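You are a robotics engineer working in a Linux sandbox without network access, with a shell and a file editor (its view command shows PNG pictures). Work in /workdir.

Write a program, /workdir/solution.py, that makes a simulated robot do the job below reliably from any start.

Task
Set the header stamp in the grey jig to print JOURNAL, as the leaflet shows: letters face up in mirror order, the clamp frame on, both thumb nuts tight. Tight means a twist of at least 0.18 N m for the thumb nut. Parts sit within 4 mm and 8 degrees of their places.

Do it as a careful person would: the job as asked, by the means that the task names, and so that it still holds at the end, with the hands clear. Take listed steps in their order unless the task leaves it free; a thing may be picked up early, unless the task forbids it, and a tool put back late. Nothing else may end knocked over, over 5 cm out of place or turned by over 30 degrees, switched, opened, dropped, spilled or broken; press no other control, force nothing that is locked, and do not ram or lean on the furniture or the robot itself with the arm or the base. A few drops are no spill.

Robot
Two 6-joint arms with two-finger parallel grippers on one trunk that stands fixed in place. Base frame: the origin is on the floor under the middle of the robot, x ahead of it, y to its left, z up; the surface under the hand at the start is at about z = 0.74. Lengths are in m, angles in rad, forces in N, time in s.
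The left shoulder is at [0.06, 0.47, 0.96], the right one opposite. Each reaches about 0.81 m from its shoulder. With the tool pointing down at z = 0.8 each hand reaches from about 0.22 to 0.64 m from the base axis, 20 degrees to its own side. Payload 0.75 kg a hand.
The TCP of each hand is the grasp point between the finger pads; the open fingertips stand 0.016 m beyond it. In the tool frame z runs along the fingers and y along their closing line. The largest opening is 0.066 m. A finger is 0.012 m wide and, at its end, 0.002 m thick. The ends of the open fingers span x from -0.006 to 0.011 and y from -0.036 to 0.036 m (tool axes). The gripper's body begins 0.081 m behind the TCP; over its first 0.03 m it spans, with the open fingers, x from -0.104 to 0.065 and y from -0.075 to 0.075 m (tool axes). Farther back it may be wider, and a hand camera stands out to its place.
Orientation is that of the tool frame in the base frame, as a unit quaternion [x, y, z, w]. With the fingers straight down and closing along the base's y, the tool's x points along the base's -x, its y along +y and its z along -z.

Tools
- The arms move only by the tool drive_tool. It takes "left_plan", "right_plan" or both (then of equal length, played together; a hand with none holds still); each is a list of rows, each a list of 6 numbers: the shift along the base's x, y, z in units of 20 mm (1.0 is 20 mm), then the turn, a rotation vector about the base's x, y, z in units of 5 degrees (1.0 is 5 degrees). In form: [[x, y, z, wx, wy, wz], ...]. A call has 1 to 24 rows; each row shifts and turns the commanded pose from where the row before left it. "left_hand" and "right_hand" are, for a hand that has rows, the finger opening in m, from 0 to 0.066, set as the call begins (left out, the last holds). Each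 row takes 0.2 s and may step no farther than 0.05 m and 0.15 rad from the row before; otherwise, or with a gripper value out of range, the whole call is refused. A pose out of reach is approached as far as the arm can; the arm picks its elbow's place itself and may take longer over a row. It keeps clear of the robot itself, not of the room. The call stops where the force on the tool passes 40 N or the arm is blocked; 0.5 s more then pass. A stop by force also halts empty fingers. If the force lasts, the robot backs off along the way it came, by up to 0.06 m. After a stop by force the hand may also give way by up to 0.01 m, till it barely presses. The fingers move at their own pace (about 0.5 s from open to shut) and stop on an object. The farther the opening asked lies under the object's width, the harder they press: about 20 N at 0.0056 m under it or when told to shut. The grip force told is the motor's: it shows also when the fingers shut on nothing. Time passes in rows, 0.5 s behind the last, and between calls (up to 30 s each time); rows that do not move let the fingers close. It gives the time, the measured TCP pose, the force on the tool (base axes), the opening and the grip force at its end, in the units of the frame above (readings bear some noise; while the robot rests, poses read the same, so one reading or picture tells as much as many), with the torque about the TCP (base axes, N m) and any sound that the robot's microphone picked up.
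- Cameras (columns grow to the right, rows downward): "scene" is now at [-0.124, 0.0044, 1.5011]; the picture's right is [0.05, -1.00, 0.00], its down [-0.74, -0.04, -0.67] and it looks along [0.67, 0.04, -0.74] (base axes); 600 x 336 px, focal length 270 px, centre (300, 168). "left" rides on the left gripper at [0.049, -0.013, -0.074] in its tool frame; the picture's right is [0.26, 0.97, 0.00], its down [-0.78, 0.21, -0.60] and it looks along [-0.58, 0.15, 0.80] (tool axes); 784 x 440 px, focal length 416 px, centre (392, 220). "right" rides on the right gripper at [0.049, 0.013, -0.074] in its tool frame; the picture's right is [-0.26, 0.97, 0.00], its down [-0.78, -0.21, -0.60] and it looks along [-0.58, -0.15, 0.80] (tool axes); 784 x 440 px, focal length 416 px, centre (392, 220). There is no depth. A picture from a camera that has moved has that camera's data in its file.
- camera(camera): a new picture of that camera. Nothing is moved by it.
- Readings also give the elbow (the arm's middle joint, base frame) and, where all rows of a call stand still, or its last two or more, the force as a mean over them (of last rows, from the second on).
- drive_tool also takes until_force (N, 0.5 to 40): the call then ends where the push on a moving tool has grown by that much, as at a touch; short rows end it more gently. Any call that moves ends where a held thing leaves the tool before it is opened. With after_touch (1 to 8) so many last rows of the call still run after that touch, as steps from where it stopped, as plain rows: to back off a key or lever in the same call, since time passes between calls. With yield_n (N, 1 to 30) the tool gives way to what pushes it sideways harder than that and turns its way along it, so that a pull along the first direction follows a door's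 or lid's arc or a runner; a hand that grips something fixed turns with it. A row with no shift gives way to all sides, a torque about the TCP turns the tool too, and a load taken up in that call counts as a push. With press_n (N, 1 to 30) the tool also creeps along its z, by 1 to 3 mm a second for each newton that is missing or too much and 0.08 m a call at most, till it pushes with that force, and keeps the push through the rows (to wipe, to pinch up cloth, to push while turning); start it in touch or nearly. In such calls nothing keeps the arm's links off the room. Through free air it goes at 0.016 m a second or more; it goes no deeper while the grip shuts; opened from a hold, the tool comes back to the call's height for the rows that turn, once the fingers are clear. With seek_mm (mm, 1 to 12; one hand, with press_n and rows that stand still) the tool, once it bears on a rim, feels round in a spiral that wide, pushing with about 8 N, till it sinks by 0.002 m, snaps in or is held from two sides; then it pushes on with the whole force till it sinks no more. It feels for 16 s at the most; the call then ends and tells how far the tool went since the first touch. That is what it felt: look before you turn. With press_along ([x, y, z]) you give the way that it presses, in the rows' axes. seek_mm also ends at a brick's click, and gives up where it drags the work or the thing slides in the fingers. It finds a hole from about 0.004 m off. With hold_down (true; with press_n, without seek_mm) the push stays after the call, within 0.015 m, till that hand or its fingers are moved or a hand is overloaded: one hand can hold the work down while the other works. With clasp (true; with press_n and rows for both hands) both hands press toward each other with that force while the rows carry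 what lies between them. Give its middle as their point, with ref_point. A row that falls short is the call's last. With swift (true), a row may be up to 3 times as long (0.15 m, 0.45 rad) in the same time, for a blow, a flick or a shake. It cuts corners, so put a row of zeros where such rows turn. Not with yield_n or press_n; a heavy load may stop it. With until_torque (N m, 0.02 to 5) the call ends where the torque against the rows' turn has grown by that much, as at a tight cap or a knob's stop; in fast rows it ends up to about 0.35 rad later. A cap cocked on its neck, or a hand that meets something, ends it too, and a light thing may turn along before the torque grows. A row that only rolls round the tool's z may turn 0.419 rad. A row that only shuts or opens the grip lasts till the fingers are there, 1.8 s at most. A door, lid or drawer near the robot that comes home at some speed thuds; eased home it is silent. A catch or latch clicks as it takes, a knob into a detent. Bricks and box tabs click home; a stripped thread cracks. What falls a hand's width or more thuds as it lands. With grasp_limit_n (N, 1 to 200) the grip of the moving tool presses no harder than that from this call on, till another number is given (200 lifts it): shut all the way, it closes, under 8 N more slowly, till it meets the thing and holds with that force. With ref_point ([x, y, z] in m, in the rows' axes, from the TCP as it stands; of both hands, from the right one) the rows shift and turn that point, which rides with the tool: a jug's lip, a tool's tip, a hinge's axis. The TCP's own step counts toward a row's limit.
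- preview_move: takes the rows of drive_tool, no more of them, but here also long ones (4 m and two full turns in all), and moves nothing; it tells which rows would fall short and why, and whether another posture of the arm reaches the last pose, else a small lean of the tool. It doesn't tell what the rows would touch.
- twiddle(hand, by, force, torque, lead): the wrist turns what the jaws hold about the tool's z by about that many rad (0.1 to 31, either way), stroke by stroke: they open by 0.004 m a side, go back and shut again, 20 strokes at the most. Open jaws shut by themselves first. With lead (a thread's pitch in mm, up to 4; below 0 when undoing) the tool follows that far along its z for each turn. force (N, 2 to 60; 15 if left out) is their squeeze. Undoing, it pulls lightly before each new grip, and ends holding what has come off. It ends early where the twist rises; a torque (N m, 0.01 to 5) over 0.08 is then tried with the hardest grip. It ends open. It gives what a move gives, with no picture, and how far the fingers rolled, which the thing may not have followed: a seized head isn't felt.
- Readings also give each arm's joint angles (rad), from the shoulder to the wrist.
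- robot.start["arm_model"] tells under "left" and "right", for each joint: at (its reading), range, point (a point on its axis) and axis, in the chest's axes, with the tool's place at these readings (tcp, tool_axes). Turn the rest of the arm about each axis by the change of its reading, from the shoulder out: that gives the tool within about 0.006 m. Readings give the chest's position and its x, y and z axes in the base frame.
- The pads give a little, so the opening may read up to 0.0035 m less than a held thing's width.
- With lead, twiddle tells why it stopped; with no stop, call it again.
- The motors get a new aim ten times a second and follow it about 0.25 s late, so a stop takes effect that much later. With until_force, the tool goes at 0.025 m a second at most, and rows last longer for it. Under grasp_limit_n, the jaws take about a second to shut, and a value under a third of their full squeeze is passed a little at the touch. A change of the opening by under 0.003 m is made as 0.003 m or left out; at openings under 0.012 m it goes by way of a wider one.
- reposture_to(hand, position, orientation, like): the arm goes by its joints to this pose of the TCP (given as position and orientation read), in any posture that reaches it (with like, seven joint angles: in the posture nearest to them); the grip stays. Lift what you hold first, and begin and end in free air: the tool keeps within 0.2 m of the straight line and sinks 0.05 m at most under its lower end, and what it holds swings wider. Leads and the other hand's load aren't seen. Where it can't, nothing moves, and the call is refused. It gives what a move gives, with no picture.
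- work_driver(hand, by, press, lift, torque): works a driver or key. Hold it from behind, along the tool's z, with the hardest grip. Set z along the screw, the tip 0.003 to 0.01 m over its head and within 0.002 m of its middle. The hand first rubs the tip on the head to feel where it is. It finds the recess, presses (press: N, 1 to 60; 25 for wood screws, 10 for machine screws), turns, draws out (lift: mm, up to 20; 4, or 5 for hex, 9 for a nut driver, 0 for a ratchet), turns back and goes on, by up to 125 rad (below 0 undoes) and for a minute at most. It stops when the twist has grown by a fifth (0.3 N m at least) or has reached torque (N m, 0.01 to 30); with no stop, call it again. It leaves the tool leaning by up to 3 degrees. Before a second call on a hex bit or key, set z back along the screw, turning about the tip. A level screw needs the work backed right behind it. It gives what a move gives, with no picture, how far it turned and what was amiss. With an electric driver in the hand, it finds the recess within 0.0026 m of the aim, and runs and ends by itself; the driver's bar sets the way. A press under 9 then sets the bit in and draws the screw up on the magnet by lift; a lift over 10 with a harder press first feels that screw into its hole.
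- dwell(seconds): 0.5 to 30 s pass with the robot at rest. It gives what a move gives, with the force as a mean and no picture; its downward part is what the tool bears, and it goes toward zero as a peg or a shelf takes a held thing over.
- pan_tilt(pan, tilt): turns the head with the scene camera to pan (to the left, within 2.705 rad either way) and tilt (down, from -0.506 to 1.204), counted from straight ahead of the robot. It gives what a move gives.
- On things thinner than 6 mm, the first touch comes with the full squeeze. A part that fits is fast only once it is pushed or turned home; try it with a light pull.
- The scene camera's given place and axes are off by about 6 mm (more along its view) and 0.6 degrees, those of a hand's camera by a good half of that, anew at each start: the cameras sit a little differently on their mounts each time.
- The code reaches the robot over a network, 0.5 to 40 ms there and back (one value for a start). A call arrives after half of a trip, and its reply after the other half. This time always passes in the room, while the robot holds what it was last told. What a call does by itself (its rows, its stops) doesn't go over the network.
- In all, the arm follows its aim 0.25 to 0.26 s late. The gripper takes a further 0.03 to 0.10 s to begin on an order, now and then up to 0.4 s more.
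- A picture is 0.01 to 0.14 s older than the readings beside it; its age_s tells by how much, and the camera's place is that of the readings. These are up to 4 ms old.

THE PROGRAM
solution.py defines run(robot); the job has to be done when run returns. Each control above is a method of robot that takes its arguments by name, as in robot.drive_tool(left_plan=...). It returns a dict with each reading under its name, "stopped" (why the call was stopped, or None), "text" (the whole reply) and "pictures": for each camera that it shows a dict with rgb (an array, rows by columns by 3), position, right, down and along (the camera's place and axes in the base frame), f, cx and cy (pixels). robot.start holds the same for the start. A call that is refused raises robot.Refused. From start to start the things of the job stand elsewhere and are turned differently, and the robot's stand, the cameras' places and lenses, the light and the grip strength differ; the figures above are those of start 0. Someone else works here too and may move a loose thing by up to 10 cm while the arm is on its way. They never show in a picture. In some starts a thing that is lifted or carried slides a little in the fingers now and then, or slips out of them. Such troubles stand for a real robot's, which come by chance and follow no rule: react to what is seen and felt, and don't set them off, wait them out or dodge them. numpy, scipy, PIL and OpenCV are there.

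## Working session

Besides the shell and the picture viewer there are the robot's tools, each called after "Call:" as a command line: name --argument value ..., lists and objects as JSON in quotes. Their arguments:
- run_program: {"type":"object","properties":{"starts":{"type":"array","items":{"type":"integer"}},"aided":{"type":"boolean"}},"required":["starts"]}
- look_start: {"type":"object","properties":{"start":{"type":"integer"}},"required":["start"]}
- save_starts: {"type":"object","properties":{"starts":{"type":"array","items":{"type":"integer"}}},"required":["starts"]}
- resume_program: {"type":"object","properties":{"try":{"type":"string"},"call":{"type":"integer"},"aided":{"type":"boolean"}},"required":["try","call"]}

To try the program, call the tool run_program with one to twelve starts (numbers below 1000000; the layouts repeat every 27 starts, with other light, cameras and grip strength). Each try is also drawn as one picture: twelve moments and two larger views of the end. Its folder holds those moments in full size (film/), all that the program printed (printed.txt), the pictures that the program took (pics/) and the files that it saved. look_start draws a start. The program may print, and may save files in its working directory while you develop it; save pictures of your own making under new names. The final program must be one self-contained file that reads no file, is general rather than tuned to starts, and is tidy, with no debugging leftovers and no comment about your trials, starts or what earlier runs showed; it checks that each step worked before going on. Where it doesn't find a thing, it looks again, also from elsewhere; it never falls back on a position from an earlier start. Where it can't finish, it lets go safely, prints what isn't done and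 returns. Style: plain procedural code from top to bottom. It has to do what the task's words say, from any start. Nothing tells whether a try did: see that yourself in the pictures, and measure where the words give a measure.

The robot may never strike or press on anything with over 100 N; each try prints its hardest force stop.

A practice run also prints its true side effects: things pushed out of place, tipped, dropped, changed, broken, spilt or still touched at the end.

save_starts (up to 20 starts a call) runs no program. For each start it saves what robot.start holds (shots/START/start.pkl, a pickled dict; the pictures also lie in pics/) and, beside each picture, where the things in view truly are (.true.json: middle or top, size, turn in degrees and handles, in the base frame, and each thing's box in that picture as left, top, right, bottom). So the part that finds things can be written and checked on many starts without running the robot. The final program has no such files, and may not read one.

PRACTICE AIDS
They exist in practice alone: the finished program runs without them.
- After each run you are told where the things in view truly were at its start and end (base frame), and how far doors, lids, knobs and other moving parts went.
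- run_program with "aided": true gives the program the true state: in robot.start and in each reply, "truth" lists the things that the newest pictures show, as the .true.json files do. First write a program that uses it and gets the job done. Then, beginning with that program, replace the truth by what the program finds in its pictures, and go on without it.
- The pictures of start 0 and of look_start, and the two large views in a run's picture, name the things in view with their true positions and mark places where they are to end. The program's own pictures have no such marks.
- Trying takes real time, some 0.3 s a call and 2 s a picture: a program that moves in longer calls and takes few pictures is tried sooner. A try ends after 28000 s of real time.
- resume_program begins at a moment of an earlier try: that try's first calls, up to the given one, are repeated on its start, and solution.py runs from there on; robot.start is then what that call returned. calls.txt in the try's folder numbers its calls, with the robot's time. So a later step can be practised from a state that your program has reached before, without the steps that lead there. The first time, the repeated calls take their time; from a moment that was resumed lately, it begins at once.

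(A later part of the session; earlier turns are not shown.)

```bash
cd /workdir; cat src/c_vision.py src/e_plan.py
```

```text
# ---------------------------------------------------------------- fitting shapes to pictures

def project(view, points):
    c = carry(inv(view.cam), points)
    return view.f * c[..., :2] / np.maximum(c[..., 2:], 1.0) + view.centre


def rays(view, pixels):
    pixels = np.asarray(pixels, float)
    return np.concatenate([(pixels - view.centre) / view.f, np.ones(pixels.shape[:-1] + (1,))], -1) @ view.cam[:3, :3].T


def on_level(view, pixels, z):
    d = rays(view, pixels)
    return view.cam[:3, 3] + d * ((z - view.cam[2, 3]) / np.minimum(d[..., 2], -1e-3))[..., None]


def sample(image, pixels):
    pixels = pixels.astype(np.float32)
    flat = pixels.reshape(len(pixels), -1, 2)
    out = cv2.remap(image, flat, None, cv2.INTER_LINEAR, borderMode=cv2.BORDER_REPLICATE)
    return out.reshape(pixels.shape[:-1] + image.shape[2:])


def in_view(view, pixels):
    u, v = np.round(pixels).astype(int).reshape(-1, 2).T
    h, w = view.free.shape
    ok = (u >= 2) & (u < w - 2) & (v >= 2) & (v < h - 2)
    ok[ok] = view.free[v[ok], u[ok]]
    return ok.reshape(pixels.shape[:-1])


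def cast(shape, T, eye, directions):
    """Where rays from the eye first meet a shape (inf where they miss), and its colour there."""
    o = carry(inv(T), eye)
    d = directions @ T[:3, :3]
    d = np.where(np.abs(d) < 1e-9, 1e-9, d)
    depth, colour = np.full(len(d), np.inf), np.zeros((len(d), 3))
    for low, high, radius, (top, side) in shape.solids:
        a, b = (low - o) / d, (high - o) / d
        near, far = np.minimum(a, b), np.maximum(a, b)
        if radius:
            e = o[:2] - (low + high)[:2] / 2
            aa, bb = (d[:, :2] ** 2).sum(1), d[:, :2] @ e
            square = bb ** 2 - aa * (e @ e - radius ** 2)
            root = np.sqrt(np.abs(square)) * np.sign(square)
            near[:, :2], far[:, :2] = ((-bb - root) / aa)[:, None], ((-bb + root) / aa)[:, None]
        enter = near.max(1)
        hit = (enter < far.min(1)) & (enter > 0) & (enter < depth)
        depth[hit] = enter[hit]
        colour[hit] = np.where((near[hit, 2] >= enter[hit])[:, None], top, side)
    for z, ink, paint in shape.prints:
        reach = (z - o[2]) / d[:, 2]
        cell = np.round((o[:2] + d[:, :2] * np.clip(reach, -1e4, 1e4)[:, None]) * INK + len(ink) / 2).astype(int)
        hit = (reach > 0) & (reach < depth) & ((cell >= 0) & (cell < len(ink))).all(1)
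        hit[hit] = ink[cell[hit, 1], cell[hit, 0]] > 0
        depth[hit], colour[hit] = reach[hit], paint
    return depth, colour


def seen_edges(view, shape, T, others=()):
    """The points on a shape's edges that the view can show, with their tangents, in the shape's axes."""
    eye = view.cam[:3, 3]
    shown = ((carry(inv(T), eye) - shape.points) * shape.facing).sum(1) >= 0
    points, tangents = [shape.points[shown]], [shape.tangents[shown]]
    for low, high, radius, _ in shape.solids:
        if radius:
            middle = (low + high) / 2
            e = (carry(inv(T), eye) - middle)[:2]
            for side in (-1, 1):
                a = np.arctan2(e[1], e[0]) + side * np.arccos(min(1.0, radius / (norm(e) + 1e-9)))
                z = np.arange(low[2] + 1, high[2] - 0.9, 1.5)
                points.append(np.outer(z, Z) + [middle[0] + radius * np.cos(a), middle[1] + radius * np.sin(a), 0])
                tangents.append(np.tile(Z, (len(z), 1)))
    points, tangents = np.vstack(points), np.vstack(tangents)
    world = carry(T, points)
    ok = in_view(view, project(view, world)) & (carry(inv(view.cam), world)[:, 2] > 25)
    points, tangents, d = points[ok], tangents[ok], world[ok] - eye
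    ok = np.ones(len(d), bool)
    for other, place in [(shape, T), *others]:
        ok &= cast(other, place, eye, d)[0] > 1 - 0.6 / norm(d)
    return points[ok], tangents[ok]


def edge_steps(view, T, points, tangents):
    """Pixels and normals of edge points, and how a step of the pose moves each along its normal."""
    world = carry(T, points)
    pixels = project(view, world)
    along = project(view, world + 0.2 * tangents @ T[:3, :3].T) - pixels
    along /= norm(along)[:, None] + 1e-9
    normals = np.c_[-along[:, 1], along[:, 0]]
    c = carry(inv(view.cam), world)
    slope = np.c_[normals, -(normals * c[:, :2]).sum(1) / c[:, 2]] * view.f / c[:, 2:] @ view.cam[:3, :3].T
    return pixels, normals, np.c_[slope, np.cross(world - T[:3, 3], slope)]


def nearest_edges(view, pixels, normals, reach):
    """For each point the offset to the likeliest picture edge along its normal, and that edge's weight."""
    offsets = np.arange(-np.ceil(reach) - 1, np.ceil(reach) + 1.1, 0.5)
    line = pixels[:, None] + offsets[None, :, None] * normals[:, None]
    across = np.c_[-normals[:, 1], normals[:, 0]][:, None]
    profile = sum(sample(view.tone, line + k * across) for k in (-1.5, 0, 1.5)) / 3
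    rise = norm(profile[:, 2:] - profile[:, :-2])
    offsets, inner = offsets[2:-2], rise[:, 1:-1]
    peak = (inner >= rise[:, :-2]) & (inner > rise[:, 2:]) & in_view(view, line[:, 2:-2])
    worth = peak * inner / (inner + 8 * view.grain) * np.exp(-0.5 * (offsets / (0.7 * reach)) ** 2)
    k, n = worth.argmax(1), np.arange(len(pixels))
    a, b, c = rise[n, k], rise[n, k + 1], rise[n, k + 2]
    found = offsets[k] + 0.25 * np.clip((a - c) / np.minimum(a - 2 * b + c, -1e-6), -1, 1)
    return found, np.where(worth[n, k] > 0, b ** 2 / (b ** 2 + (2.5 * view.grain) ** 2), 0)


def fit_edges(view, shape, T, guess, doubt, others=(), reaches=(5, 4, 3, 2.5, 2, 1.5, 1.5)):
    """Refines pose T so that the shape's edges lie on the picture's. guess and doubt are its prior."""
    prior = np.linalg.inv(doubt)
    fit = Bag(pose=T, score=0.0, count=0, known=np.zeros((6, 6)))
    for n, reach in enumerate(reaches):
        if n % 3 == 0:
            points, tangents = seen_edges(view, shape, fit.pose, others)
            if len(points) < 12:
                return Bag(pose=T, score=0.0, count=0, known=np.zeros((6, 6)))
        pixels, normals, J = edge_steps(view, fit.pose, points, tangents)
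        offset, strength = nearest_edges(view, pixels, normals, reach)
        step = np.zeros(6)
        for _ in range(4):
            rest = offset - J @ step
            w = strength / (1 + (rest / (0.4 * reach)) ** 2) ** 2 / (1 + reach ** 2 / 2)
            fit.known = J.T * w @ J
            step = np.linalg.solve(fit.known + prior, J.T @ (w * offset) - prior @ between(guess, fit.pose))
        fit.pose = moved(fit.pose, step)
        fit.score, fit.count = float(np.mean(strength * np.exp(-0.5 * (rest / 0.8) ** 2))), len(points)
    return fit


def painted(view, shape, T, others, ground):
    """Points spread over a shape's picture and a border round it, with the colours expected there."""
    outline = project(view, carry(T, shape.points))
    low, high = outline.min(0), outline.max(0)
    border = 0.12 * (high - low).min() + 3
    low, high = np.maximum(low - border, 0), np.minimum(high + border, view.free.shape[::-1])
    if (high - low).min() < 6:
        return np.zeros((0, 3)), np.zeros((0, 3))
    pixels = low + np.random.default_rng(0).random((2500, 2)) * (high - low)
    pixels = pixels[in_view(view, pixels)]
    eye, d = view.cam[:3, 3], rays(view, pixels)
    depth, colour = cast(shape, T, eye, d)
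    on = np.isfinite(depth)
    if on.sum() < 20:
        return np.zeros((0, 3)), np.zeros((0, 3))
    apart, nearest = cKDTree(pixels[on]).query(pixels)
    depth, colour[~on] = depth[on][nearest], ground if ground is not None else 0
    keep = on | ((apart < border) & (ground is not None))
    for other, place in others:
        keep &= cast(other, place, eye, d)[0] > np.where(on, depth, 1e9)
    return carry(inv(T), eye + d * depth[:, None])[keep][:450], colour[keep][:450]


def channels(rgb):
    """Lightness, redness and yellowness on a logarithmic scale."""
    mix = np.array([[0.15, 1, 0.3], [0.25, -1, 0.7], [0.05, 0, -1]], np.float32)
    return np.log(np.asarray(rgb, np.float32) + 14) @ mix


def likeness(view, image, points, colours, poses):
    """How well the picture shows these colours at these points, for each pose (1 at best)."""
    pixels = project(view, np.einsum("hij,nj->hni", poses[:, :3, :3], points) + poses[:, None, :3, 3])
    w = in_view(view, pixels)[..., None].astype(np.float32)
    seen, wanted, n = sample(image, pixels), channels(colours)[None], w.sum(1, keepdims=True) + 1e-3
    seen, wanted = w * (seen - (w * seen).sum(1, keepdims=True) / n), w * (wanted - (w * wanted).sum(1, keepdims=True) / n)
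    size = np.sqrt((seen ** 2).sum((1, 2)) * (wanted ** 2).sum((1, 2))) + 1e-3
    return (seen * wanted).sum((1, 2)) / size * np.sqrt(w.mean((1, 2)))


def match_colours(view, shape, guess, doubt, others, ground):
    """Searches round the guess for the pose at which the shape's colours match the picture best."""
    rng = np.random.default_rng(1)
    prior, middle, width = np.linalg.inv(doubt), np.zeros(6), 1.5 * doubt
    for n, (count, blur) in enumerate(((900, 2), (350, 2), (250, 1), (200, 1), (200, 0), (200, 0))):
        if n % 2 == 0:
            points, colours = painted(view, shape, moved(guess, middle), others, ground)
            if len(points) < 40:
                return guess
        steps = middle + rng.standard_normal((count, 6)) @ np.linalg.cholesky(width).T
        poses = np.tile(guess, (count, 1, 1))
        poses[:, :3, 3] += steps[:, :3]
        poses[:, :3, :3] = Rotation.from_rotvec(steps[:, 3:]).as_matrix() @ guess[:3, :3]
        worth = likeness(view, view.colours[blur], points, colours, poses) - 0.002 * (steps @ prior * steps).sum(1)
        best = steps[np.argsort(-worth)[:20]]
        weights = np.linspace(1, 0.2, 20) ** 2
        middle, width = np.average(best, 0, weights), 1.2 * np.cov(best.T, aweights=weights) + 0.03 * width
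    return moved(guess, middle)


def locate(view, shape, guess, doubt, others=(), ground=WOOD, search=True):
    """The pose of a shape in a view, with how well its edges (score) and colours (alike) agree."""
    starts = [guess] + ([match_colours(view, shape, guess, doubt, others, ground)] if search else [])
    fits = [fit_edges(view, shape, T, guess, doubt, others) for T in starts]
    for fit in fits:
        points, colours = painted(view, shape, fit.pose, others, ground)
        fit.alike = float(likeness(view, view.colours[0], points, colours, fit.pose[None])[0]) if len(points) >= 40 else 0.0
    return max(fits, key=lambda fit: fit.score + fit.alike)


def finger_mask(view, tool, gap):
    """True where the fingers leave the view free."""
    hidden = np.zeros(view.rgb.shape[:2], np.uint8)
    for side in (-1, 1):
        for part in FINGER_PARTS:
            corners = project(view, carry(tool, (part + [0, gap / 2, 0]) * [1, side, 1]))
            cv2.fillConvexPoly(hidden, cv2.convexHull(np.round(np.clip(corners, -4000, 4000)).astype(np.int32)), 1)
    return cv2.dilate(hidden, np.ones((7, 7), np.uint8)) == 0


def new_view(picture, cam):
    rgb = np.asarray(picture["rgb"], np.float32)
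    view = Bag(rgb=rgb, cam=cam, f=picture["f"], centre=np.array([picture["cx"], picture["cy"]]) - 0.5)
    view.tone = cv2.GaussianBlur(np.sqrt(rgb + 8), (0, 0), 0.7)
    view.grain = max(0.035, float(np.median(norm(np.diff(view.tone[::3], axis=1)))))
    view.colours = [cv2.GaussianBlur(channels(rgb), (0, 0), blur) for blur in (1.0, 2.0, 4.0)]
    view.free = np.ones(rgb.shape[:2], bool)
    return view


# ---------------------------------------------------------------- choosing grips

CORNER, CELLS, COARSE = np.array([150.0, -640.0]), (700, 1280), 4
LIMITS = np.array([[-2.6, -1.2, BENT + 0.26, -2.9, 0.25, -2.95], [2.6, 1.205, 2.6, 2.9, 2.12, 2.95]])
EASE = np.array([0.3, 0.08, 0.4, 0.3, 0.3, 0.4])
OPENING, PAD, DETOUR = 15.0, 11.0, 7.0


def finger_points(rises):
    """Points round a finger, and for each how much of the spare opening it takes."""
    rows = [(x, y, 16 - d, spare) for d in rises for x in (-6 - 0.2 * d, 0, 6 + 0.33 * d)
            for y, spare in ((-1, 0), (0, 0.5), (0, 1), (2 + 0.31 * d, 1))]
    return np.array(rows, float)


TIPS, KNUCKLES = finger_points((0, 4, 8, 12, 16, 22)), finger_points((34, 48, 62, 76))
PALM = np.array([[x, y, -81] for x in np.linspace(-104, 65, 11) for y in np.linspace(-75, 75, 9)
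                 if abs(y) < 76 + min(0, x + 70, 40 - x) * 0.8] + [[65, y, -61] for y in (-30, -10, 10, 30)], float)


def grip_at(point, closing, tilt, roll=0):
    """The tool's pose with its pads on a point: closing line turned from y, rolled off the level, tool tilted about it."""
    R = turn(Z, closing) @ turn(X, roll) @ turn(Y, tilt) @ DOWN
    return pose(np.array(point, float) - PAD * R[:, 2], R)


def over_tips(tilt):
    return 5 * np.cos(np.radians(tilt)) + 6 * abs(np.sin(np.radians(tilt)))


def new_part(name, shape, grips, symmetry, fuss):
    """grips: (tool pose, width held, effort); fuss: the lean of the tool, in degrees, that begins to matter at the stamp."""
    tools, widths, efforts = map(np.array, zip(*grips))
    turns = np.array([pose(R=turn(Z, 360 * k / symmetry)) for k in range(symmetry)])
    return Bag(name=name, shape=shape, tools=tools, widths=widths, efforts=efforts, turns=turns, fuss=fuss,
               pose=None, last=None, goal=None, done=False)


def new_parts():
    parts, tilts = {}, range(-180, 180, 5)
    for letter in WORD:
        grips = [(grip_at((0, y, 25), closing, tilt), 20, (y / 4) ** 2)
                 for closing in (-90, 90) for tilt in tilts for y in (-4, -2, 0, 1, 2, 3, 4, 5)]
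        grips += [(grip_at((0, 0, z), closing, tilt), WIDTH[letter], 2) for closing in (0, 180) for tilt in tilts for z in (12, 24)]
        parts[letter] = new_part(letter, LETTERS[letter], grips, 1, 16)
    grips = [(grip_at((0, y, 1.5 + over_tips(tilt)), 90, tilt), 40, (y / 18) ** 2)
             for tilt in range(-42, 43, 3) for y in range(-80, 81, 10)]
    parts["frame"] = new_part("frame", FRAME, grips, 2, 20)
    grips = [(grip_at((0, 0, 3.2 + over_tips(tilt)), 0, tilt), 25.5, 0) for tilt in [*range(-44, 45, 2), -1, 1]]
    for name in ("first nut", "second nut"):
        parts[name] = new_part(name, NUT, grips, 36, 3)
    return parts


def cells(points):
    return np.clip((points[..., :2] - CORNER).astype(int), 0, np.array(CELLS) - 1)


def standing(world, but=None):
    """The shapes and poses of all that is known to stand on the table."""
    return [(STAMP, world.stamp.pose)] + [(p.shape, p.pose) for p in world.parts.values() if p.pose is not None and p is not but]


def height_maps(world, part):
    """Heights over the table of all but one part, grown sideways by 1, 4, 7 and 16 mm."""
    covered = cv2.resize((~world.bare).astype(np.uint8), CELLS[::-1], interpolation=cv2.INTER_NEAREST)
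    heights = (11.0 * covered - 7 * cv2.erode(covered, np.ones((29, 29), np.uint8))).astype(np.float32)
    for shape, T in standing(world, part) + world.rests:
        for low, high, radius, _ in shape.solids:
            outline = (low + high)[:2] / 2 + radius * ROUND if radius else [(x, y) for x in (low[0], high[0]) for y in (low[1], high[1])]
            corners = carry(T, [(*xy, z) for xy in outline for z in (low[2], high[2] + 2 * (shape is not NUT and bool(shape.prints)))])
            inside = np.zeros(CELLS, np.uint8)
            cv2.fillConvexPoly(inside, cv2.convexHull(cells(corners)[:, ::-1].astype(np.int32)), 1)
            heights[inside > 0] = np.maximum(heights[inside > 0], corners[:, 2].max() - TABLE)
    back = max(world.stamp.pose[0, 3] + 200, 0 if part.pose is None else part.pose[0, 3] + 45)
    heights = np.maximum(heights, 4 * (CORNER[0] + np.arange(CELLS[0], dtype=np.float32)[:, None] - np.float32(back)))
    return [cv2.dilate(heights, cv2.getStructuringElement(cv2.MORPH_ELLIPSE, (2 * r + 1,) * 2)) for r in (1, 4, 7, 16)]


def strain(arm, tools):
    """How near tool poses bring the arm to its limits; inf beyond them."""
    q = read_joints(arm, tools)
    room = np.minimum(q - LIMITS[0], LIMITS[1] - q)
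    return np.where(room.min(-1) > 0, 3 * (np.maximum(0, 1 - room / EASE) ** 2).sum(-1), np.inf)


def clearance(heights, tools, points):
    placed = points @ tools[:, :3, :3].transpose(0, 2, 1) + tools[:, None, :3, 3]
    i = cells(placed)
    return (placed[..., 2] - TABLE - heights[i[..., 0], i[..., 1]]).min(1)


def both_fingers(points, widths):
    one = points[:, :3] + (widths[:, None] + OPENING * points[:, 3])[..., None] / 2 * Y
    return np.concatenate([one, one * [1, -1, 1]], 1)


def grip_costs(arm, part, place, tools, widths, maps):
    """For each symmetry of a part at a place and each grip: how awkward it is; inf where the hand can't be there."""
    tools = place @ part.turns[:, None] @ tools
    lean = np.degrees(np.arccos(np.clip(-tools[..., 2, 2], -1, 1)))
    costs = np.where(lean < 48, strain(arm, tools) + (lean / 28) ** 2, np.inf)
    ok = np.isfinite(costs)
    if ok.any():
        tools, widths = tools[ok], np.broadcast_to(widths, ok.shape)[ok]
        tips = both_fingers(TIPS, widths)
        body = np.concatenate([both_fingers(KNUCKLES, widths), np.broadcast_to(PALM, (len(tools), *PALM.shape))], 1)
        free = (clearance(maps[0], tools, tips) > 0.2) & (clearance(maps[2], tools, body) > 3)
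        tight = 1.0 * (clearance(maps[1], tools, tips) < 0.2) + np.clip((16 - clearance(maps[3], tools, body)) / 6, 0, 3)
        costs[ok] += np.where(free, tight, np.inf)
    return costs


def free_spots(world, part, maps):
    """Poses on the bare table, with room all round, where a part can be put down to be taken anew."""
    room = cv2.distanceTransform((maps[0] < 1).astype(np.uint8), cv2.DIST_L2, 5)
    x, y = np.meshgrid(np.arange(290.0, 470, 15), np.arange(-260.0, 261, 15))
    points, spots = np.c_[x.ravel(), y.ravel(), np.full(x.size, TABLE)], []
    axis = np.outer(np.linspace(-1, 1, 7), Y) * max(0, part.shape.points[:, 1].max() - 20)
    for yaw in range(0, 360 // len(part.turns), 30):
        i = cells(points[:, None] + axis @ turn(Z, yaw).T)
        least = room[i[..., 0], i[..., 1]].min(1)
        worth = np.where(least > 34, np.minimum(least, 65) - norm(points[:, :2] - [370, 0]) / 8, -np.inf)
        for _ in range(3):
            best = worth.argmax()
            if np.isfinite(worth[best]):
                spots.append(pose(points[best], turn(Z, yaw)))
            worth[norm(points - points[best]) < 70] = -np.inf
    return spots


def cheapest_way(world, part, maps, tools, widths, beginnings, leeway, direct=True):
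    """The best of these grips and where to take the part with it: to its goal, or first to a free spot."""
    def at_goal(arm, tools, widths):
        lean = np.degrees(np.arccos(np.clip(-tools[:, 2, 2], -1, 1)))
        return grip_costs(arm, part, part.goal @ pose(leeway), tools, widths, maps) + (lean / part.fuss) ** 2

    def consider(best, arm, place, costs, final):
        total = beginnings[arm.name].min(0) + costs.min(0)
        k = total.argmin()
        if total[k] >= best.cost:
            return best
        return Bag(cost=total[k], arm=arm, width=widths[k], final=final, place=place @ part.turns[costs[:, k].argmin()],
                   grip=inv(part.turns[beginnings[arm.name][:, k].argmin()] @ tools[k]))

    best, arms = Bag(cost=np.inf), [arm for arm in world.arms if np.isfinite(beginnings[arm.name]).any()]
    for arm in arms if direct else ():
        best = consider(best, arm, part.goal, at_goal(arm, tools, widths), True)
    if best.cost > DETOUR and arms:
        endings = [at_goal(arm, part.tools, part.widths).min(0) + part.efforts for arm in world.arms]
        for spot in free_spots(world, part, maps):
            onward = min((grip_costs(arm, part, spot, part.tools[ok], part.widths[ok], maps) + ending[ok]).min(initial=np.inf)
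                         for arm, ending in zip(world.arms, endings) for ok in [np.isfinite(ending)])
            for arm in arms:
                costs = grip_costs(arm, part, moved(spot, leeway[2] * Z), tools, widths, maps)
                best = consider(best, arm, spot, costs + onward + DETOUR, False)
    return best


def plan_pick(world, part):
    maps = height_maps(world, part)
    picks = {arm.name: grip_costs(arm, part, part.pose, part.tools, part.widths, maps) + part.efforts for arm in world.arms}
    ok = np.isfinite(np.vstack(list(picks.values()))).any(0)
    return cheapest_way(world, part, maps, part.tools[ok], part.widths[ok], {name: c[:, ok] for name, c in picks.items()}, Z)


def plan_place(world, arm, direct):
    holding = {other.name: np.full((1, 1), 0 if other is arm else np.inf) for other in world.arms}
    leeway = (0, 2.5 * (arm.load.name in WORD), 3.5)
    return cheapest_way(world, arm.load, height_maps(world, arm.load), inv(arm.grip)[None], np.array([arm.width]), holding, leeway, direct)
```

```bash
cd /workdir; cat src/f_find.py; ls runs; ls runs/* | head -40; cat dev/vis.py dev/load.py
```

```text
# ---------------------------------------------------------------- looking and finding

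GROUND = np.stack(np.meshgrid(*[CORNER[k] + COARSE * (np.arange(CELLS[k] // COARSE) + 0.5) for k in (0, 1)], [TABLE],
                              indexing="ij"), -1)[:, :, 0]
REST = Bag(solids=[box(28, 125, (-14, -10), BEECH)] + [box(28, (s * 66, s * 78), (-10, 0), BEECH) for s in SIDES], prints=())


def camera_pose(picture):
    axes = np.array([picture["right"], picture["down"], picture["along"]], float).T
    return pose(1000 * np.array(picture["position"]), Rotation.from_matrix(axes).as_matrix())


def grid_poses(xs, ys, z, yaws):
    spots = np.array([(x, y, z) for x in xs for y in ys], float)
    poses = np.repeat([pose(R=turn(Z, yaw)) for yaw in yaws], len(spots), 0)
    poses[:, :3, 3] = np.tile(spots, (len(yaws), 1))
    return poses


def scan(view, shape, poses, count, away=()):
    """The few poses, well apart, at which a shape's colours match a distant view best."""
    middle = pose(poses[:, :3, 3].mean(0))
    points, colours = (a[:220] for a in painted(view, shape, middle, (), WOOD))
    worth = np.concatenate([likeness(view, view.colours[0], points, colours, poses[k:k + 2000]) for k in range(0, len(poses), 2000)])
    found = []
    for T in away:
        worth[(np.abs(carry(inv(T), poses[:, :3, 3])[:, :2]) < (48, 200)).all(1)] = -1
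    for _ in range(count):
        found.append(poses[worth.argmax()])
        worth[norm(poses[:, :3, 3] - found[-1][:3, 3]) < 45] = -1
    return found


def overview(world):
    for arm in world.arms:
        park(world, arm)
    world.robot.pan_tilt(pan=0.0, tilt=0.9)
    picture = world.robot.camera(camera="scene")["pictures"]["scene"]
    return new_view(picture, camera_pose(picture))


def sight_stamp(world, arm, view):
    """Where the view shows enough of the stamp, learns from it where the arm truly stands."""
    others = standing(world)[1:] + ([] if arm.load is None else [(arm.load.shape, tool_of(arm) @ arm.grip)])
    if len(seen_edges(view, STAMP, world.stamp.pose, others)[0]) < 110:
        return False
    J = stamp_steps(world, arm, arm.q)
    doubt = J @ world.doubt @ J.T + spread(0.6, 0.25)
    fit = locate(view, STAMP, world.stamp.pose, doubt, others, search=np.trace(doubt[:3, :3]) > 6)
    fit = fit_edges(view, STAMP, fit.pose, fit.pose, doubt + spread(1, 0.5), others, (2, 1.5, 1.5))
    if fit.score < 0.55:
        return False
    known = np.linalg.inv(np.linalg.inv(2 * fit.known + 1e-4 * np.eye(6)) + spread(0.2, 0.08))
    world.sights.append(Bag(arm=arm, q=arm.q, pose=inv(view.cam) @ fit.pose, known=known, misfit=0))
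    calibrate(world)
    return True


def look(world, arm):
    view = new_view(world.robot.camera(camera=arm.name)["pictures"][arm.name], true_camera(arm, arm.q))
    view.free = finger_mask(view, tool_of(arm), arm.gap)
    view.sighted = sight_stamp(world, arm, view)
    view.cam = true_camera(arm, arm.q)
    view.free = finger_mask(view, tool_of(arm), arm.gap)
    return view


def make_way(world, arm):
    for other in world.arms:
        if other is not arm:
            park(world, other)


def look_at(world, arm, point, distance, yaw, lean=0):
    """Looks at a point between the open fingers, with the hand turned about as wished and within easy reach."""
    wish = turn(Z, -SHOULDER_SIDE[arm.name] * yaw) @ turn(Y, lean) @ DOWN
    steps = np.radians([(a, b, c) for a in range(-40, 41, 8) for b in range(-40, 41, 8) for c in range(-90, 91, 15)])
    tools = np.tile(np.eye(4), (len(steps), 1, 1))
    tools[:, :3, :3] = Rotation.from_rotvec(steps * [1, 1, 0]).as_matrix() @ Rotation.from_rotvec(steps * Z).as_matrix() @ wish
    eye = arm.mount[:3, 3]
    tools[:, :3, 3] = point - tools[:, :3, :3] @ (eye + distance * (12 * Z - eye) / norm(12 * Z - eye))
    low = (tools[:, 2, :3] @ HAND_ENDS.T).min(1) + tools[:, 2, 3]
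    tools[:, 2, 3] += np.maximum(0, CLEAR - low)
    costs = (strain(arm, tools) + (steps ** 2) @ [6, 6, 1.5] + np.maximum(0, CLEAR - low) / 15
             + np.maximum(0, np.abs(tools[:, 0, 3] - 420) - 160) / 5)
    if not np.isfinite(costs.min()):
        return None
    make_way(world, arm)
    travel(world, arm, tools[costs.argmin()], WIDE)
    return look(world, arm)


def nearer_arm(world, point):
    return min(world.arms, key=lambda arm: norm(point - arm.shoulder))


def find_stamp(world):
    """Finds the stamp in the head's view, and lets each hand learn its errors by looking at it from several sides."""
    scene = overview(world)
    for guess in scan(scene, STAMP, grid_poses(range(360, 620, 5), range(-280, 280, 7), TABLE, (-8, 0, 8)), 3):
        world.stamp, world.sights = Bag(first=guess, pose=guess), []
        for arm in world.arms:
            arm.errors = np.zeros(15)
        calibrate(world)
        if all(learn_arm(world, arm) for arm in world.arms):
            return True
    return False


def learn_arm(world, arm):
    side, seen = SHOULDER_SIDE[arm.name], 0
    for n, (y, distance, yaw, lean) in enumerate(((0, 310, 45, 0), (20, 280, 0, 0), (20, 220, 90, 0), (70, 170, -90, 20), (30, 170, 90, -10),
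                                                  (60, 180, 0, -10), (0, 250, 70, 10), (40, 220, -40, 10), (40, 200, 120, 0))):
        if seen >= 6 or n - seen > 3:
            break
        view = look_at(world, arm, carry(world.stamp.pose, (0, side * y, FLOOR)), distance, yaw, lean)
        seen += view is not None and view.sighted
    return seen >= 4


def refind(world, view, part, doubt, search=False):
    """Measures a part anew near its known pose. False where the view doesn't show it there."""
    for wide in ([True] if search else [False, True]):
        fit = locate(view, part.shape, part.pose, doubt * (4 if wide and not search else 1), standing(world, part),
                     None if part.name in WORD else WOOD, wide)
        if fit.count >= 30 and fit.score > 0.5 and fit.alike > 0.5:
            part.pose = fit.pose
            return True
    return False


def blobs(view, mask, z, areas):
    """The middles, at height z, of the patches of a mask whose areas (mm²) lie within bounds."""
    count, _, stats, middles = cv2.connectedComponentsWithStats((mask & view.free).astype(np.uint8))
    places = on_level(view, middles[1:], z)
    depth = carry(inv(view.cam), places)[:, 2]
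    area = stats[1:, cv2.CC_STAT_AREA] * (depth / view.f) ** 2
    return places[(area > areas[0]) & (area < areas[1]) & (depth < 480) & (places[:, 0] < 770) & (np.abs(places[:, 1]) < 560)]


def face_colours(letter):
    """Points on a letter's face and round it, with their colours."""
    points = np.array([(x, y, 33) for x in np.arange(-11, 11.1, 1.1) for y in np.arange(-11, 11.1, 1.1)])
    ink = cv2.blur(LETTERS[letter].prints[0][1].astype(np.float32), (5, 5))
    red = sample(ink, (points[:, None, :2] + 10) * INK)
    plate = (np.abs(points[:, :2]) < (9.75, WIDTH[letter] / 2 - 0.2)).all(1)[:, None]
    return points, np.where(plate, red * RED + (1 - red) * WHITE[0], (120, 125, 120))


def read_letter(view, place):
    """The likeliest letters, with their poses, for a red patch."""
    guesses, near = [], np.arange(-3, 3.1, 1.5)
    poses = grid_poses(place[0] + near, place[1] + near, place[2] - 33, range(-180, 180, 12))
    for letter in WORD:
        worth = likeness(view, view.colours[0], *face_colours(letter), poses) + 0.02 * poses[:, 0, 0]
        for _ in range(2 if letter == "O" else 1):
            best = worth.argmax()
            guesses.append((worth[best], letter, poses[best]))
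            worth[np.abs(poses[:, :2, 0] @ poses[best, :2, 0]) > 0.6] = -1
    return sorted(guesses, key=lambda guess: -guess[0])[:2]


def explained(view, place, parts, z):
    """Whether the patch at a place belongs to one of these parts, whose middles lie z over their undersides."""
    return any(norm(on_level(view, project(view, carry(p.pose, z * Z)), place[2]) - place) < 9 for p in parts if p.pose is not None)


def notice(world, view):
    """Takes note of letters and nuts that the view shows at new places."""
    colours, loose = view.colours[0], np.diag(np.r_[2.5, 2.5, 2.5, 0.01, 0.01, 0.1] ** 2)
    wood = np.median(colours[view.free & (colours[..., 2] > 0.15)], 0) if (colours[..., 2] > 0.15).mean() > 0.1 else channels(WOOD)
    for place in blobs(view, colours[..., 1] > wood[1] + 0.38, TABLE + 35, (30, 240)):
        if explained(view, place, [world.parts[letter] for letter in WORD], 33):
            continue
        fits = [(locate(view, LETTERS[letter], T, loose, standing(world, world.parts[letter]), None, False), letter)
                for worth, letter, T in read_letter(view, place) if worth > 0.5]
        fits = [(fit, letter) for fit, letter in fits if fit.count >= 50 and fit.alike > 0.6 and fit.score + fit.alike > 1.36]
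        if fits:
            fit, letter = max(fits, key=lambda entry: entry[0].score + 2 * entry[0].alike)
            if not world.parts[letter].done:
                world.parts[letter].pose = fit.pose
    nuts = [part for part in world.parts.values() if part.shape is NUT]
    for place in blobs(view, colours[..., 2] > wood[2] + 0.28, TABLE + 10, (200, 900)):
        missing = [nut for nut in nuts if nut.pose is None]
        if not missing or explained(view, place, nuts, 10) or (np.abs(carry(inv(world.stamp.pose), place)[:2]) < (40, 125)).all():
            continue
        fit = locate(view, NUT, pose(place - 10 * Z), np.diag(np.r_[3, 3, 1, 0.01, 0.01, 0.01] ** 2), standing(world))
        if fit.count >= 70 and fit.score > 0.5 and fit.alike > 0.6:
            missing[0].pose = fit.pose


def chart(world, view, reach):
    """Marks the bare table that a view shows within reach of its camera. Gives where it shows the table at all."""
    pixels = project(view, GROUND)
    shown = in_view(view, pixels) & (norm(GROUND - view.cam[:3, 3]) < reach)
    rgb = sample(cv2.blur(view.rgb, (3, 3)), pixels)
    world.bare |= shown & (rgb[..., 0] > 1.22 * rgb[..., 2] + 4)
    return shown


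def survey(world):
    """The head's view, set right by the stamp, and how much the table's places stand out in it."""
    scene = overview(world)
    fit = locate(scene, STAMP, world.stamp.pose, spread(8, 0.05), standing(world)[1:])
    scene.cam = moved(scene.cam, between(fit.pose, world.stamp.pose)[:3])
    chart(world, scene, 1200)
    plain = channels(cv2.medianBlur(scene.rgb.astype(np.uint8), 13))
    contrast = np.clip(norm(cv2.GaussianBlur(channels(scene.rgb) - plain, (0, 0), 0.8)) * 12 - 1, 0, 1)
    return scene, sample(cv2.dilate(contrast, np.ones((3, 3), np.uint8)), project(scene, GROUND + 10 * Z))


def search(world, parts, views):
    """Looks closely at what stands out on the table, first near where the parts last were, till they are found."""
    scene, weight = survey(world)
    for shape, T in standing(world) + world.rests:
        weight[(np.abs(carry(inv(T), GROUND)[..., :2]) < np.abs(shape.solids[0][1][:2]).clip(15) + 15).all(-1)] *= 0.1
    weight = (weight + 0.01) * ((np.abs(GROUND[..., 0] - 480) < 235) & (np.abs(GROUND[..., 1] - world.stamp.pose[1, 3]) < 400))
    for part in parts:
        if part.pose is None and part.last is not None:
            weight *= 0.2 + np.exp(-(norm(GROUND - part.last[:3, 3]) / 120) ** 2)
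    side = 0
    for n in range(views):
        if all(part.pose is not None for part in parts):
            break
        blurred = cv2.GaussianBlur(weight, (0, 0), 30 / COARSE) * np.where(side * GROUND[..., 1] > 0, 4, 1)
        point = GROUND.reshape(-1, 3)[blurred.argmax()]
        arm = nearer_arm(world, point)
        view, side = look_at(world, arm, point, 260, (20, 60, -20, 90)[n % 4], 12), SHOULDER_SIDE[arm.name]
        weight[norm(GROUND - point) < 45] *= 0.4
        if view is not None:
            notice(world, view)
            weight[cv2.erode(chart(world, view, 400).astype(np.uint8), np.ones((11, 11), np.uint8)) > 0] *= 0.05
    return all(part.pose is not None for part in parts)


def find_frame(world):
    frame = world.parts["frame"]
    poses = grid_poses(range(260, 700, 7), world.stamp.pose[1, 3] + np.arange(-260, 261, 10), TABLE + 8, range(-90, 90, 7))
    for guess in scan(survey(world)[0], FRAME, poses, 3, [world.stamp.pose]):
        for yaw in (20, 60):
            view = look_at(world, nearer_arm(world, guess[:3, 3]), guess[:3, 3], 270, yaw, 5)
            frame.pose = guess
            if view is not None and refind(world, view, frame, np.diag(np.r_[12, 12, 7, 0.02, 0.02, 0.08] ** 2), True):
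                if not world.rests and frame.pose[2, 3] > TABLE + 8:
                    world.rests.append((REST, frame.pose))
                return True
            frame.pose = None
    return False
002_start1
004_start0
005_start25
006_start15
006_start17
007_start15
008_start6
009_start6
010_start1
010_start6
runs/002_start1:
pics

runs/004_start0:
calls.txt
film
film.png
log.pkl
pics
printed.txt
solution.py

runs/005_start25:
calls.txt
film
film.png
log.pkl
pics
printed.txt
solution.py

runs/006_start15:
calls.txt
film
film.png
log.pkl
pics
printed.txt
solution.py

runs/006_start17:
calls.txt
film
film.png
log.pkl
pics
printed.txt
solution.py

runs/007_start15:
import json,pickle,sys,time,glob
def loadpic(f):
    d=json.load(open(f[:-4]+'.json'));d['rgb']=cv2.imread(f)[:,:,::-1];return d
def camof(d): return pose(np.array(d['position'])*1000,Rotation.from_matrix(np.array([d['right'],d['down'],d['along']]).T).as_matrix())
def draw(view,items,sc=1,crop=None,others=()):
    im=cv2.resize(np.ascontiguousarray(view.rgb[:,:,::-1]).astype(np.uint8),None,fx=sc,fy=sc,interpolation=cv2.INTER_CUBIC)
    cs,_=cv2.findContours((~view.free).astype(np.uint8),cv2.RETR_LIST,cv2.CHAIN_APPROX_SIMPLE);cv2.polylines(im,[c*sc for c in cs],True,(255,0,255),1)
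    for k,(sh,T) in enumerate(items):
        P,_=seen_edges(view,sh,T,[i for j,i in enumerate(items) if j!=k])
        for u in (project(view,carry(T,P))+.5)*sc-.5: cv2.circle(im,tuple(int(x) for x in np.round(u*16)),14,[(0,255,0),(255,255,0),(0,255,255)][k%3],-1,cv2.LINE_AA,4)
    if crop is not None: im=im[crop[1]*sc:crop[3]*sc,crop[0]*sc:crop[2]*sc]
    return im
def sheet(ims,cols,out):
    h=max(i.shape[0] for i in ims);w=max(i.shape[1] for i in ims);M=np.zeros((-(-len(ims)//cols)*h,cols*w,3),np.uint8)
    for k,i in enumerate(ims): M[k//cols*h:k//cols*h+i.shape[0],k%cols*w:k%cols*w+i.shape[1]]=i
    cv2.imwrite(out,M)
np.set_printoptions(precision=2,suppress=True,linewidth=200)
def fmt(s): return np.round(np.r_[s[:3],np.degrees(s[3:])],2)
def load_world(f):
    s=pickle.load(open(f,'rb'));w=Bag(parts=new_parts(),**{k:s[k] for k in ('stamp','sights','arms','doubt')},rests=[(REST,T) for T in s['rests']])
    w.bare=np.unpackbits(s['bare'])[:GROUND[...,0].size].reshape(GROUND.shape[:2])>0
    for n,d in s['parts'].items(): vars(w.parts[n]).update(d)
    return w
def mkview(v):
    view=new_view(dict(rgb=v.rgb,f=v.f,cx=v.centre[0]+.5,cy=v.centre[1]+.5),v.cam);view.free=finger_mask(view,v.tool,v.gap);return view
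import glob as _g
for f in sorted(_g.glob('/workdir/src/*.py'))+['/workdir/dev/vis.py']: exec(compile(open(f).read(),f,'exec'))
```

```bash
cd /workdir; tail -60 runs/010_start1/log.txt | cut -c1-520; ls runs/010_start1 runs/010_start1/pics | head -150 | tr '\n' ' '; tail -20 runs/010_start1/calls.txt | cut -c1-200; cat runs/010_start1/printed.txt | cut -c1-900 | head -70
```

```text
[212 376s]   grip True score 0.72 alike 0.48 n 101 moved 0.0 0.1 0.7 0.0 -0.9 0.0 gap 24.8 | truth-est [-2.5  0.3  1.1] yaw 18.8 tilt 1
[213 378s]       miss -0.4 2.2 -1.2 0.2 0.1 0.0
[213 378s]    line_up True -0.5 2.3 -1.2 0.2 0.1 0.0 z 5.0
[214 379s]    sink -0.6 2.1 0.3 0.3 0.1 0.1 in stamp -103.1 -22.8 -0.7 0.3 0.1 0.1
[215 380s]    fingers 40.5 -> 41.0 force 0.1
[216 382s]     travel left True [361.  -4. 786.] miss -0.4 -1.3 1.7 -0.1 -0.1 -0.3 gap 41.0
[217 383s]    fingers 66.0 -> 65.9 force 0.1
[218 383s]   stamp left True score 0.79 alike 0.00 n 119 seen-model -0.6 0.7 0.4 0.1 -0.1 -0.1 rest -0.7 0.6 0.4 0.1 -0.1 -0.1
[218 383s]   refind first nut True score 0.71 alike 0.85 n 140 moved -0.7 0.0 0.5 0.1 0.1 0.0 | truth-est [-1.8 -0.1 -0.2] yaw 18.9 tilt 0
[218 383s]  SEATED first nut False -103.7 69.4 -58.3 0.4 0.1 0.2 in stamp -103.8 -22.8 -0.3 0.4 0.1 0.2
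[218 383s]  plan first nut right cost 0.0 final True w 25.5 tool in part [ 0.  -0.  19.2] z [-0.  0. -1.] x [ 1.  -0.2 -0. ] to 467.4 -72.3 798.0 0.0 0.0 169.9
[219 389s]     travel left True [300. 400. 980.] miss 1.6 0.4 2.5 -0.0 -0.3 -0.1 gap 65.9
[221 395s]     travel right True [364.  -3. 830.] miss 1.0 -0.7 -1.9 -0.1 -0.4 0.0 gap 65.9
[222 395s]   refind first nut True score 0.80 alike 0.75 n 138 moved 1.1 0.1 0.4 -0.2 0.2 0.0 | truth-est [-2.9 -0.2 -0.6] yaw 18.9 tilt 0
[223 397s]       miss 0.1 -0.6 -0.1 -0.2 0.1 0.2
[223 397s]    line_up True 0.1 -0.6 -0.1 -0.2 0.1 0.2 z 4.1
[224 398s]    sink -0.5 -1.6 -1.4 -0.3 0.2 0.1 in stamp -103.2 -24.3 -1.3 0.1 0.3 0.3
[225 398s]    fingers 0 -> 24.8 force 21.5
[225 398s]  plan right right cost 0.0 final True w 25.5 tool in part [-0.2 -0.9 16.9] z [-0. -0. -1.] x [ 1.  -0.2 -0. ] to 467.4 -72.3 798.0 0.0 0.0 -40.1
[226 402s]     travel right True [467. -73. 835.] miss -0.1 -0.4 -0.9 -0.3 0.3 0.1 gap 24.8
[227 402s]   grip True score 0.67 alike -0.19 n 90 moved -0.4 -0.3 -0.1 -0.2 -1.2 0.0 gap 24.8 | truth-est [-2.7 -0.  -0.4] yaw 18.9 tilt 1
[228 404s]       miss -0.9 0.1 -0.8 -0.1 -0.1 0.1
[229 406s]       miss -0.5 -1.7 -3.1 -0.2 0.1 -0.1
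[230 408s]       miss 0.1 0.6 2.8 0.1 -0.0 0.1
[231 410s]       miss 0.3 -0.8 -2.0 0.1 -0.0 -0.1
[231 410s]    line_up True 0.3 -0.8 -2.0 0.1 -0.0 -0.1 z 61.0
[232 410s]    sink 0.2 -0.9 3.9 0.1 -0.0 -0.1 in stamp 0.2 -93.0 57.9 0.1 -0.0 -40.1
[233 471s]    ! twiddle None fingers rolled: 4.52 | strokes: 5
[235 542s]    ! twiddle the force on the tool changed by as much as was asked; the commanded pose is now the measured one stopped: the force on the tool changed by as much as was asked; the commanded pose is now the measured one | fingers rolled: 2.059 | strokes: 4
[237 546s]    ! twiddle the jaws are shut, and hold nothing fingers rolled: 0.0 | strokes: 0 | stopped: the jaws are shut, and hold nothing
[238 546s]   stamp right True score 0.60 alike 0.00 n 117 seen-model -0.0 -0.0 0.7 -0.1 0.0 0.0 rest -0.0 -0.1 0.7 -0.1 0.0 0.0
[239 548s]    ! twiddle the jaws are shut, and hold nothing fingers rolled: 0.0 | strokes: 0 | stopped: the jaws are shut, and hold nothing
[240 548s]   stamp right True score 0.61 alike 0.00 n 117 seen-model -0.1 -0.0 0.7 -0.1 0.1 0.0 rest -0.1 -0.0 0.7 -0.1 0.1 0.0
[241 550s]    ! twiddle the jaws are shut, and hold nothing fingers rolled: 0.0 | strokes: 0 | stopped: the jaws are shut, and hold nothing
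[242 550s]   stamp right True score 0.58 alike 0.00 n 118 seen-model 0.0 -0.1 0.6 -0.0 -0.1 0.0 rest 0.0 -0.1 0.6 -0.0 -0.1 0.0
[243 552s]    fingers 40.5 -> 40.0 force 0.1
[244 555s]     travel right True [467. -73. 835.] miss 2.2 1.0 7.5 0.7 0.5 0.1 gap 40.0
[245 556s]    fingers 66.0 -> 65.9 force 0.1
[246 556s]   refind first nut False score 0.26 alike 0.21 n 138 moved 5.1 -3.0 -2.1 -0.3 0.0 0.2 | truth-est [-10.1   2.1 -31. ] yaw 79.5 tilt 0
[247 562s]     travel right True [ 300. -400.  980.] miss -1.9 0.5 4.2 -0.3 -0.5 0.3 gap 65.9
[250 567s]     travel right True [ 423. -217.  903.] miss 0.3 1.3 -0.9 -0.0 -0.1 -0.2 gap 65.9
[252 570s]     travel right True [ 299. -226.  903.] miss 0.3 0.0 0.5 0.2 -0.1 0.0 gap 65.9
[254 573s]     travel right True [ 293. -251.  903.] miss 0.8 -0.7 0.2 0.1 -0.3 0.1 gap 65.9
[256 578s]     travel right True [ 579. -246.  857.] miss -1.4 -0.9 -2.1 -0.2 0.3 -0.2 gap 65.9
[258 582s]     travel right True [420. -19. 882.] miss 1.1 -0.4 -0.9 -0.5 0.1 0.0 gap 65.9
[259 582s]   stamp right True score 0.66 alike 0.00 n 178 seen-model -0.2 0.1 -0.3 -0.1 0.2 0.0 rest -0.2 0.1 -0.2 -0.1 0.2 0.0
[260 586s]     travel right True [ 300. -400.  980.] miss -2.1 0.7 3.1 0.0 -0.3 -0.2 gap 65.9
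[261 589s]     travel left True [419. 339. 904.] miss 0.3 -0.8 -0.9 0.1 0.2 0.2 gap 65.9
[262 589s]   stamp left True score 0.80 alike 0.00 n 114 seen-model -0.3 0.3 -0.2 -0.0 -0.1 -0.2 rest -0.3 0.2 -0.1 -0.0 -0.1 -0.1
[263 593s]     travel left True [561. 310. 907.] miss -0.8 -0.7 -1.0 0.4 0.2 0.1 gap 65.9
[265 597s]     travel left True [579. 207. 857.] miss -0.3 -0.6 0.0 -0.2 0.5 -0.2 gap 65.9
[267 600s]     travel left True [444.  96. 894.] miss 1.2 1.4 -0.0 0.3 -0.1 0.1 gap 65.9
[268 600s]   stamp left True score 0.82 alike 0.00 n 194 seen-model 0.0 0.4 -0.2 -0.1 0.0 0.0 rest 0.0 0.4 -0.2 -0.1 0.0 0.0
[269 603s]     travel left True [387.  81. 898.] miss -0.7 0.5 -0.1 -0.1 -0.1 0.0 gap 65.9
[270 603s]   stamp left True score 0.80 alike 0.00 n 222 seen-model 0.0 0.3 -0.2 -0.2 0.4 -0.1 rest 0.0 0.2 -0.2 -0.2 0.4 -0.1
[271 607s]     travel left True [530. 187. 897.] miss -0.8 -0.2 -1.5 0.2 -0.0 -0.1 gap 65.9
[273 612s]     travel left True [283.  47. 904.] miss 0.6 -1.0 2.8 -0.1 0.2 0.0 gap 65.9
[274 612s] DONE first nut False
[275 616s]     travel left True [300. 400. 980.] miss 0.6 1.3 0.9 0.1 -0.1 0.0 gap 65.9
[275 616s] END real 893s cpu 67s
runs/010_start1: calls.txt d038_refind.jpg d053_refind.jpg d059_grip.jpg d069_refind.jpg d072_refind.jpg d077_grip.jpg d086_refind.jpg d088_refind.jpg d093_grip.jpg d101_refind.jpg d104_refind.jpg d109_grip.jpg d115_refind.jpg d118_refind.jpg d123_grip.jpg d133_refind.jpg d135_refind.jpg d140_grip.jpg d148_refind.jpg d150_refind.jpg d155_grip.jpg d163_refind.jpg d165_refind.jpg d171_grip.jpg d179_refind.jpg d182_refind.jpg d188_grip.jpg d194_grip.jpg d202_refind.jpg d205_refind.jpg d212_grip.jpg d218_refind.jpg d222_refind.jpg d227_grip.jpg d246_refind.jpg film film.png log.txt pics printed.txt solution.py state_101.pkl state_133.pkl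 state_148.pkl state_163.pkl state_179.pkl state_202.pkl state_50.pkl state_69.pkl state_86.pkl views.pkl  runs/010_start1/pics: 000_left.json 000_left.png 000_right.json 000_right.png 000_scene.json 000_scene.png 005_scene.json 005_scene.png 007_left.json 007_left.png 010_left.json 010_left.png 012_left.json 012_left.png 016_left.json 016_left.png 020_left.json 020_left.png 023_left.json 023_left.png 027_right.json 027_right.png 029_right.json 029_right.png 032_right.json 032_right.png 036_right.json 036_right.png 040_right.json 040_right.png 043_right.json 043_right.png 046_scene.json 046_scene.png 049_right.json 049_right.png 053_scene.json 053_scene.png 055_left.json 055_left.png 058_left.json 058_left.png 062_right.json 062_right.png 065_right.json 065_right.png 069_left.json 069_left.png 076_left.json 076_left.png 087_left.json 087_left.png 091_right.json 091_right.png 097_right.json 097_right.png 107_right.json 107_right.png 109_right.json 109_right.png 115_right.json 115_right.png 123_right.json 123_right.png 127_right.json 127_right.png 132_right.json 132_right.png 139_right.json 139_right.png 143_left.json 143_left.png 148_left.json 148_left.png 159_left.json 159_left.png 161_left.json 161_left.png 167_left.json 167_left.png 176_left.json 176_left.png 178_left.json 178_left.png 183_left.json 183_left.png 192_left.json 192_left.png 194_left.json 194_left.png 201_left.json 201_left.png 210_left.json 210_left.png 213_right.json 256 578.5 s drive_tool
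257 578.5 s camera
258 581.6 s drive_tool
259 581.6 s camera
260 585.5 s drive_tool
261 588.7 s drive_tool
262 588.7 s camera
263 592.8 s drive_tool
264 592.8 s camera
265 596.9 s drive_tool
266 596.9 s camera
267 600.0 s drive_tool
268 600.0 s camera
269 602.9 s drive_tool
270 602.9 s camera
271 607.4 s drive_tool
272 607.4 s camera
273 611.9 s drive_tool
274 611.9 s camera
275 616.0 s drive_tool
t: 470.9
left_position: [0.3036, 0.4052, 0.979]
left_orientation: [0.047, 0.998, 0.047, 0.013]
left_ft_force: [-0.1, 0.6, 0.4]
left_mean force: [-0.6, -0.03, 0.22]
left_wrist_torque: [0.03, -0.01, 0.0]
left_finger_gap: 0.0659
left_grasp_force: 0.0
left_joint angles: [0.335, -0.312, 0.0, 2.173, -0.099, 1.285, 0.271]
left_elbow: [0.0269, 0.4821, 1.2639]
right_position: [0.4696, -0.0753, 0.8086]
right_orientation: [0.68, 0.733, -0.029, 0.011]
right_ft_force: [-3.8, -2.7, -0.1]
right_mean force: [-1.81, -1.72, 1.03]
right_wrist_torque: [0.1, -0.17, 0.0]
right_finger_gap: 0.0659
right_grasp_force: 0.1
right_joint angles: [0.775, 1.016, 0.0, 0.756, -0.024, 1.428, 2.276]
right_elbow: [0.2649, -0.2701, 1.0681]
chest position: [-0.0001, 0.0002, 0.9601]
chest axes: [[1.0, 0.0, 0.0], [0.0, 1.0, 0.0], [0.0, 0.0, 1.0]]
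head pan, tilt: [0.002, 0.902]
fingers rolled: 4.52
strokes: 5 1.9 -94.3 52.9 4.3 1.6 104.7
t: 541.8
left_position: [0.3036, 0.4052, 0.9788]
left_orientation: [0.047, 0.998, 0.047, 0.012]
left_ft_force: [-0.7, 0.1, 0.5]
left_wrist_torque: [-0.01, 0.02, 0.01]
left_finger_gap: 0.0659
left_grasp_force: 0.2
left_joint angles: [0.335, -0.311, 0.0, 2.173, -0.099, 1.285, 0.269]
left_elbow: [0.0269, 0.4821, 1.2639]
right_position: [0.469, -0.0718, 0.8407]
right_orientation: [-0.49, 0.871, -0.024, -0.034]
right_ft_force: [3.7, 3.7, 1.0]
right_wrist_torque: [-0.09, 0.12, -0.01]
right_finger_gap: 0.0655
right_grasp_force: 0.0
right_joint angles: [0.782, 1.026, 0.0, 0.627, -0.028, 1.567, -0.244]
right_elbow: [0.2639, -0.267, 1.0641]
chest position: [-0.0001, 0.0002, 0.9601]
chest axes: [[1.0, 0.0, 0.0], [0.0, 1.0, 0.0], [0.0, 0.0, 1.0]]
head pan, tilt: [0.002, 0.902]
stopped: the force on the tool changed by as much as was asked; the commanded pose is now the measured one
fingers rolled: 2.059
strokes: 4 1.7 -91.3 84.8 -4.5 0.5 -110.3
t: 545.8
left_position: [0.3036, 0.4052, 0.9788]
left_orientation: [0.047, 0.998, 0.047, 0.012]
left_ft_force: [-0.4, -0.4, 0.4]
left_mean force: [-0.02, -0.12, 0.27]
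left_wrist_torque: [0.02, 0.0, 0.01]
left_finger_gap: 0.0659
left_grasp_force: 0.1
left_joint angles: [0.335, -0.311, 0.0, 2.173, -0.099, 1.285, 0.269]
left_elbow: [0.0269, 0.4821, 1.2639]
right_position: [0.4694, -0.0715, 0.8409]
right_orientation: [-0.488, 0.872, -0.023, -0.033]
right_ft_force: [7.2, 6.6, 1.7]
right_mean force: [7.17, 7.11, 1.38]
right_wrist_torque: [-0.18, 0.21, 0.01]
right_finger_gap: 0.0
right_grasp_force: 8.0
right_joint angles: [0.782, 1.026, 0.0, 0.627, -0.028, 1.566, -0.239]
right_elbow: [0.2639, -0.2681, 1.0649]
chest position: [-0.0001, 0.0002, 0.9601]
chest axes: [[1.0, 0.0, 0.0], [0.0, 1.0, 0.0], [0.0, 0.0, 1.0]]
head pan, tilt: [0.002, 0.902]
fingers rolled: 0.0
```

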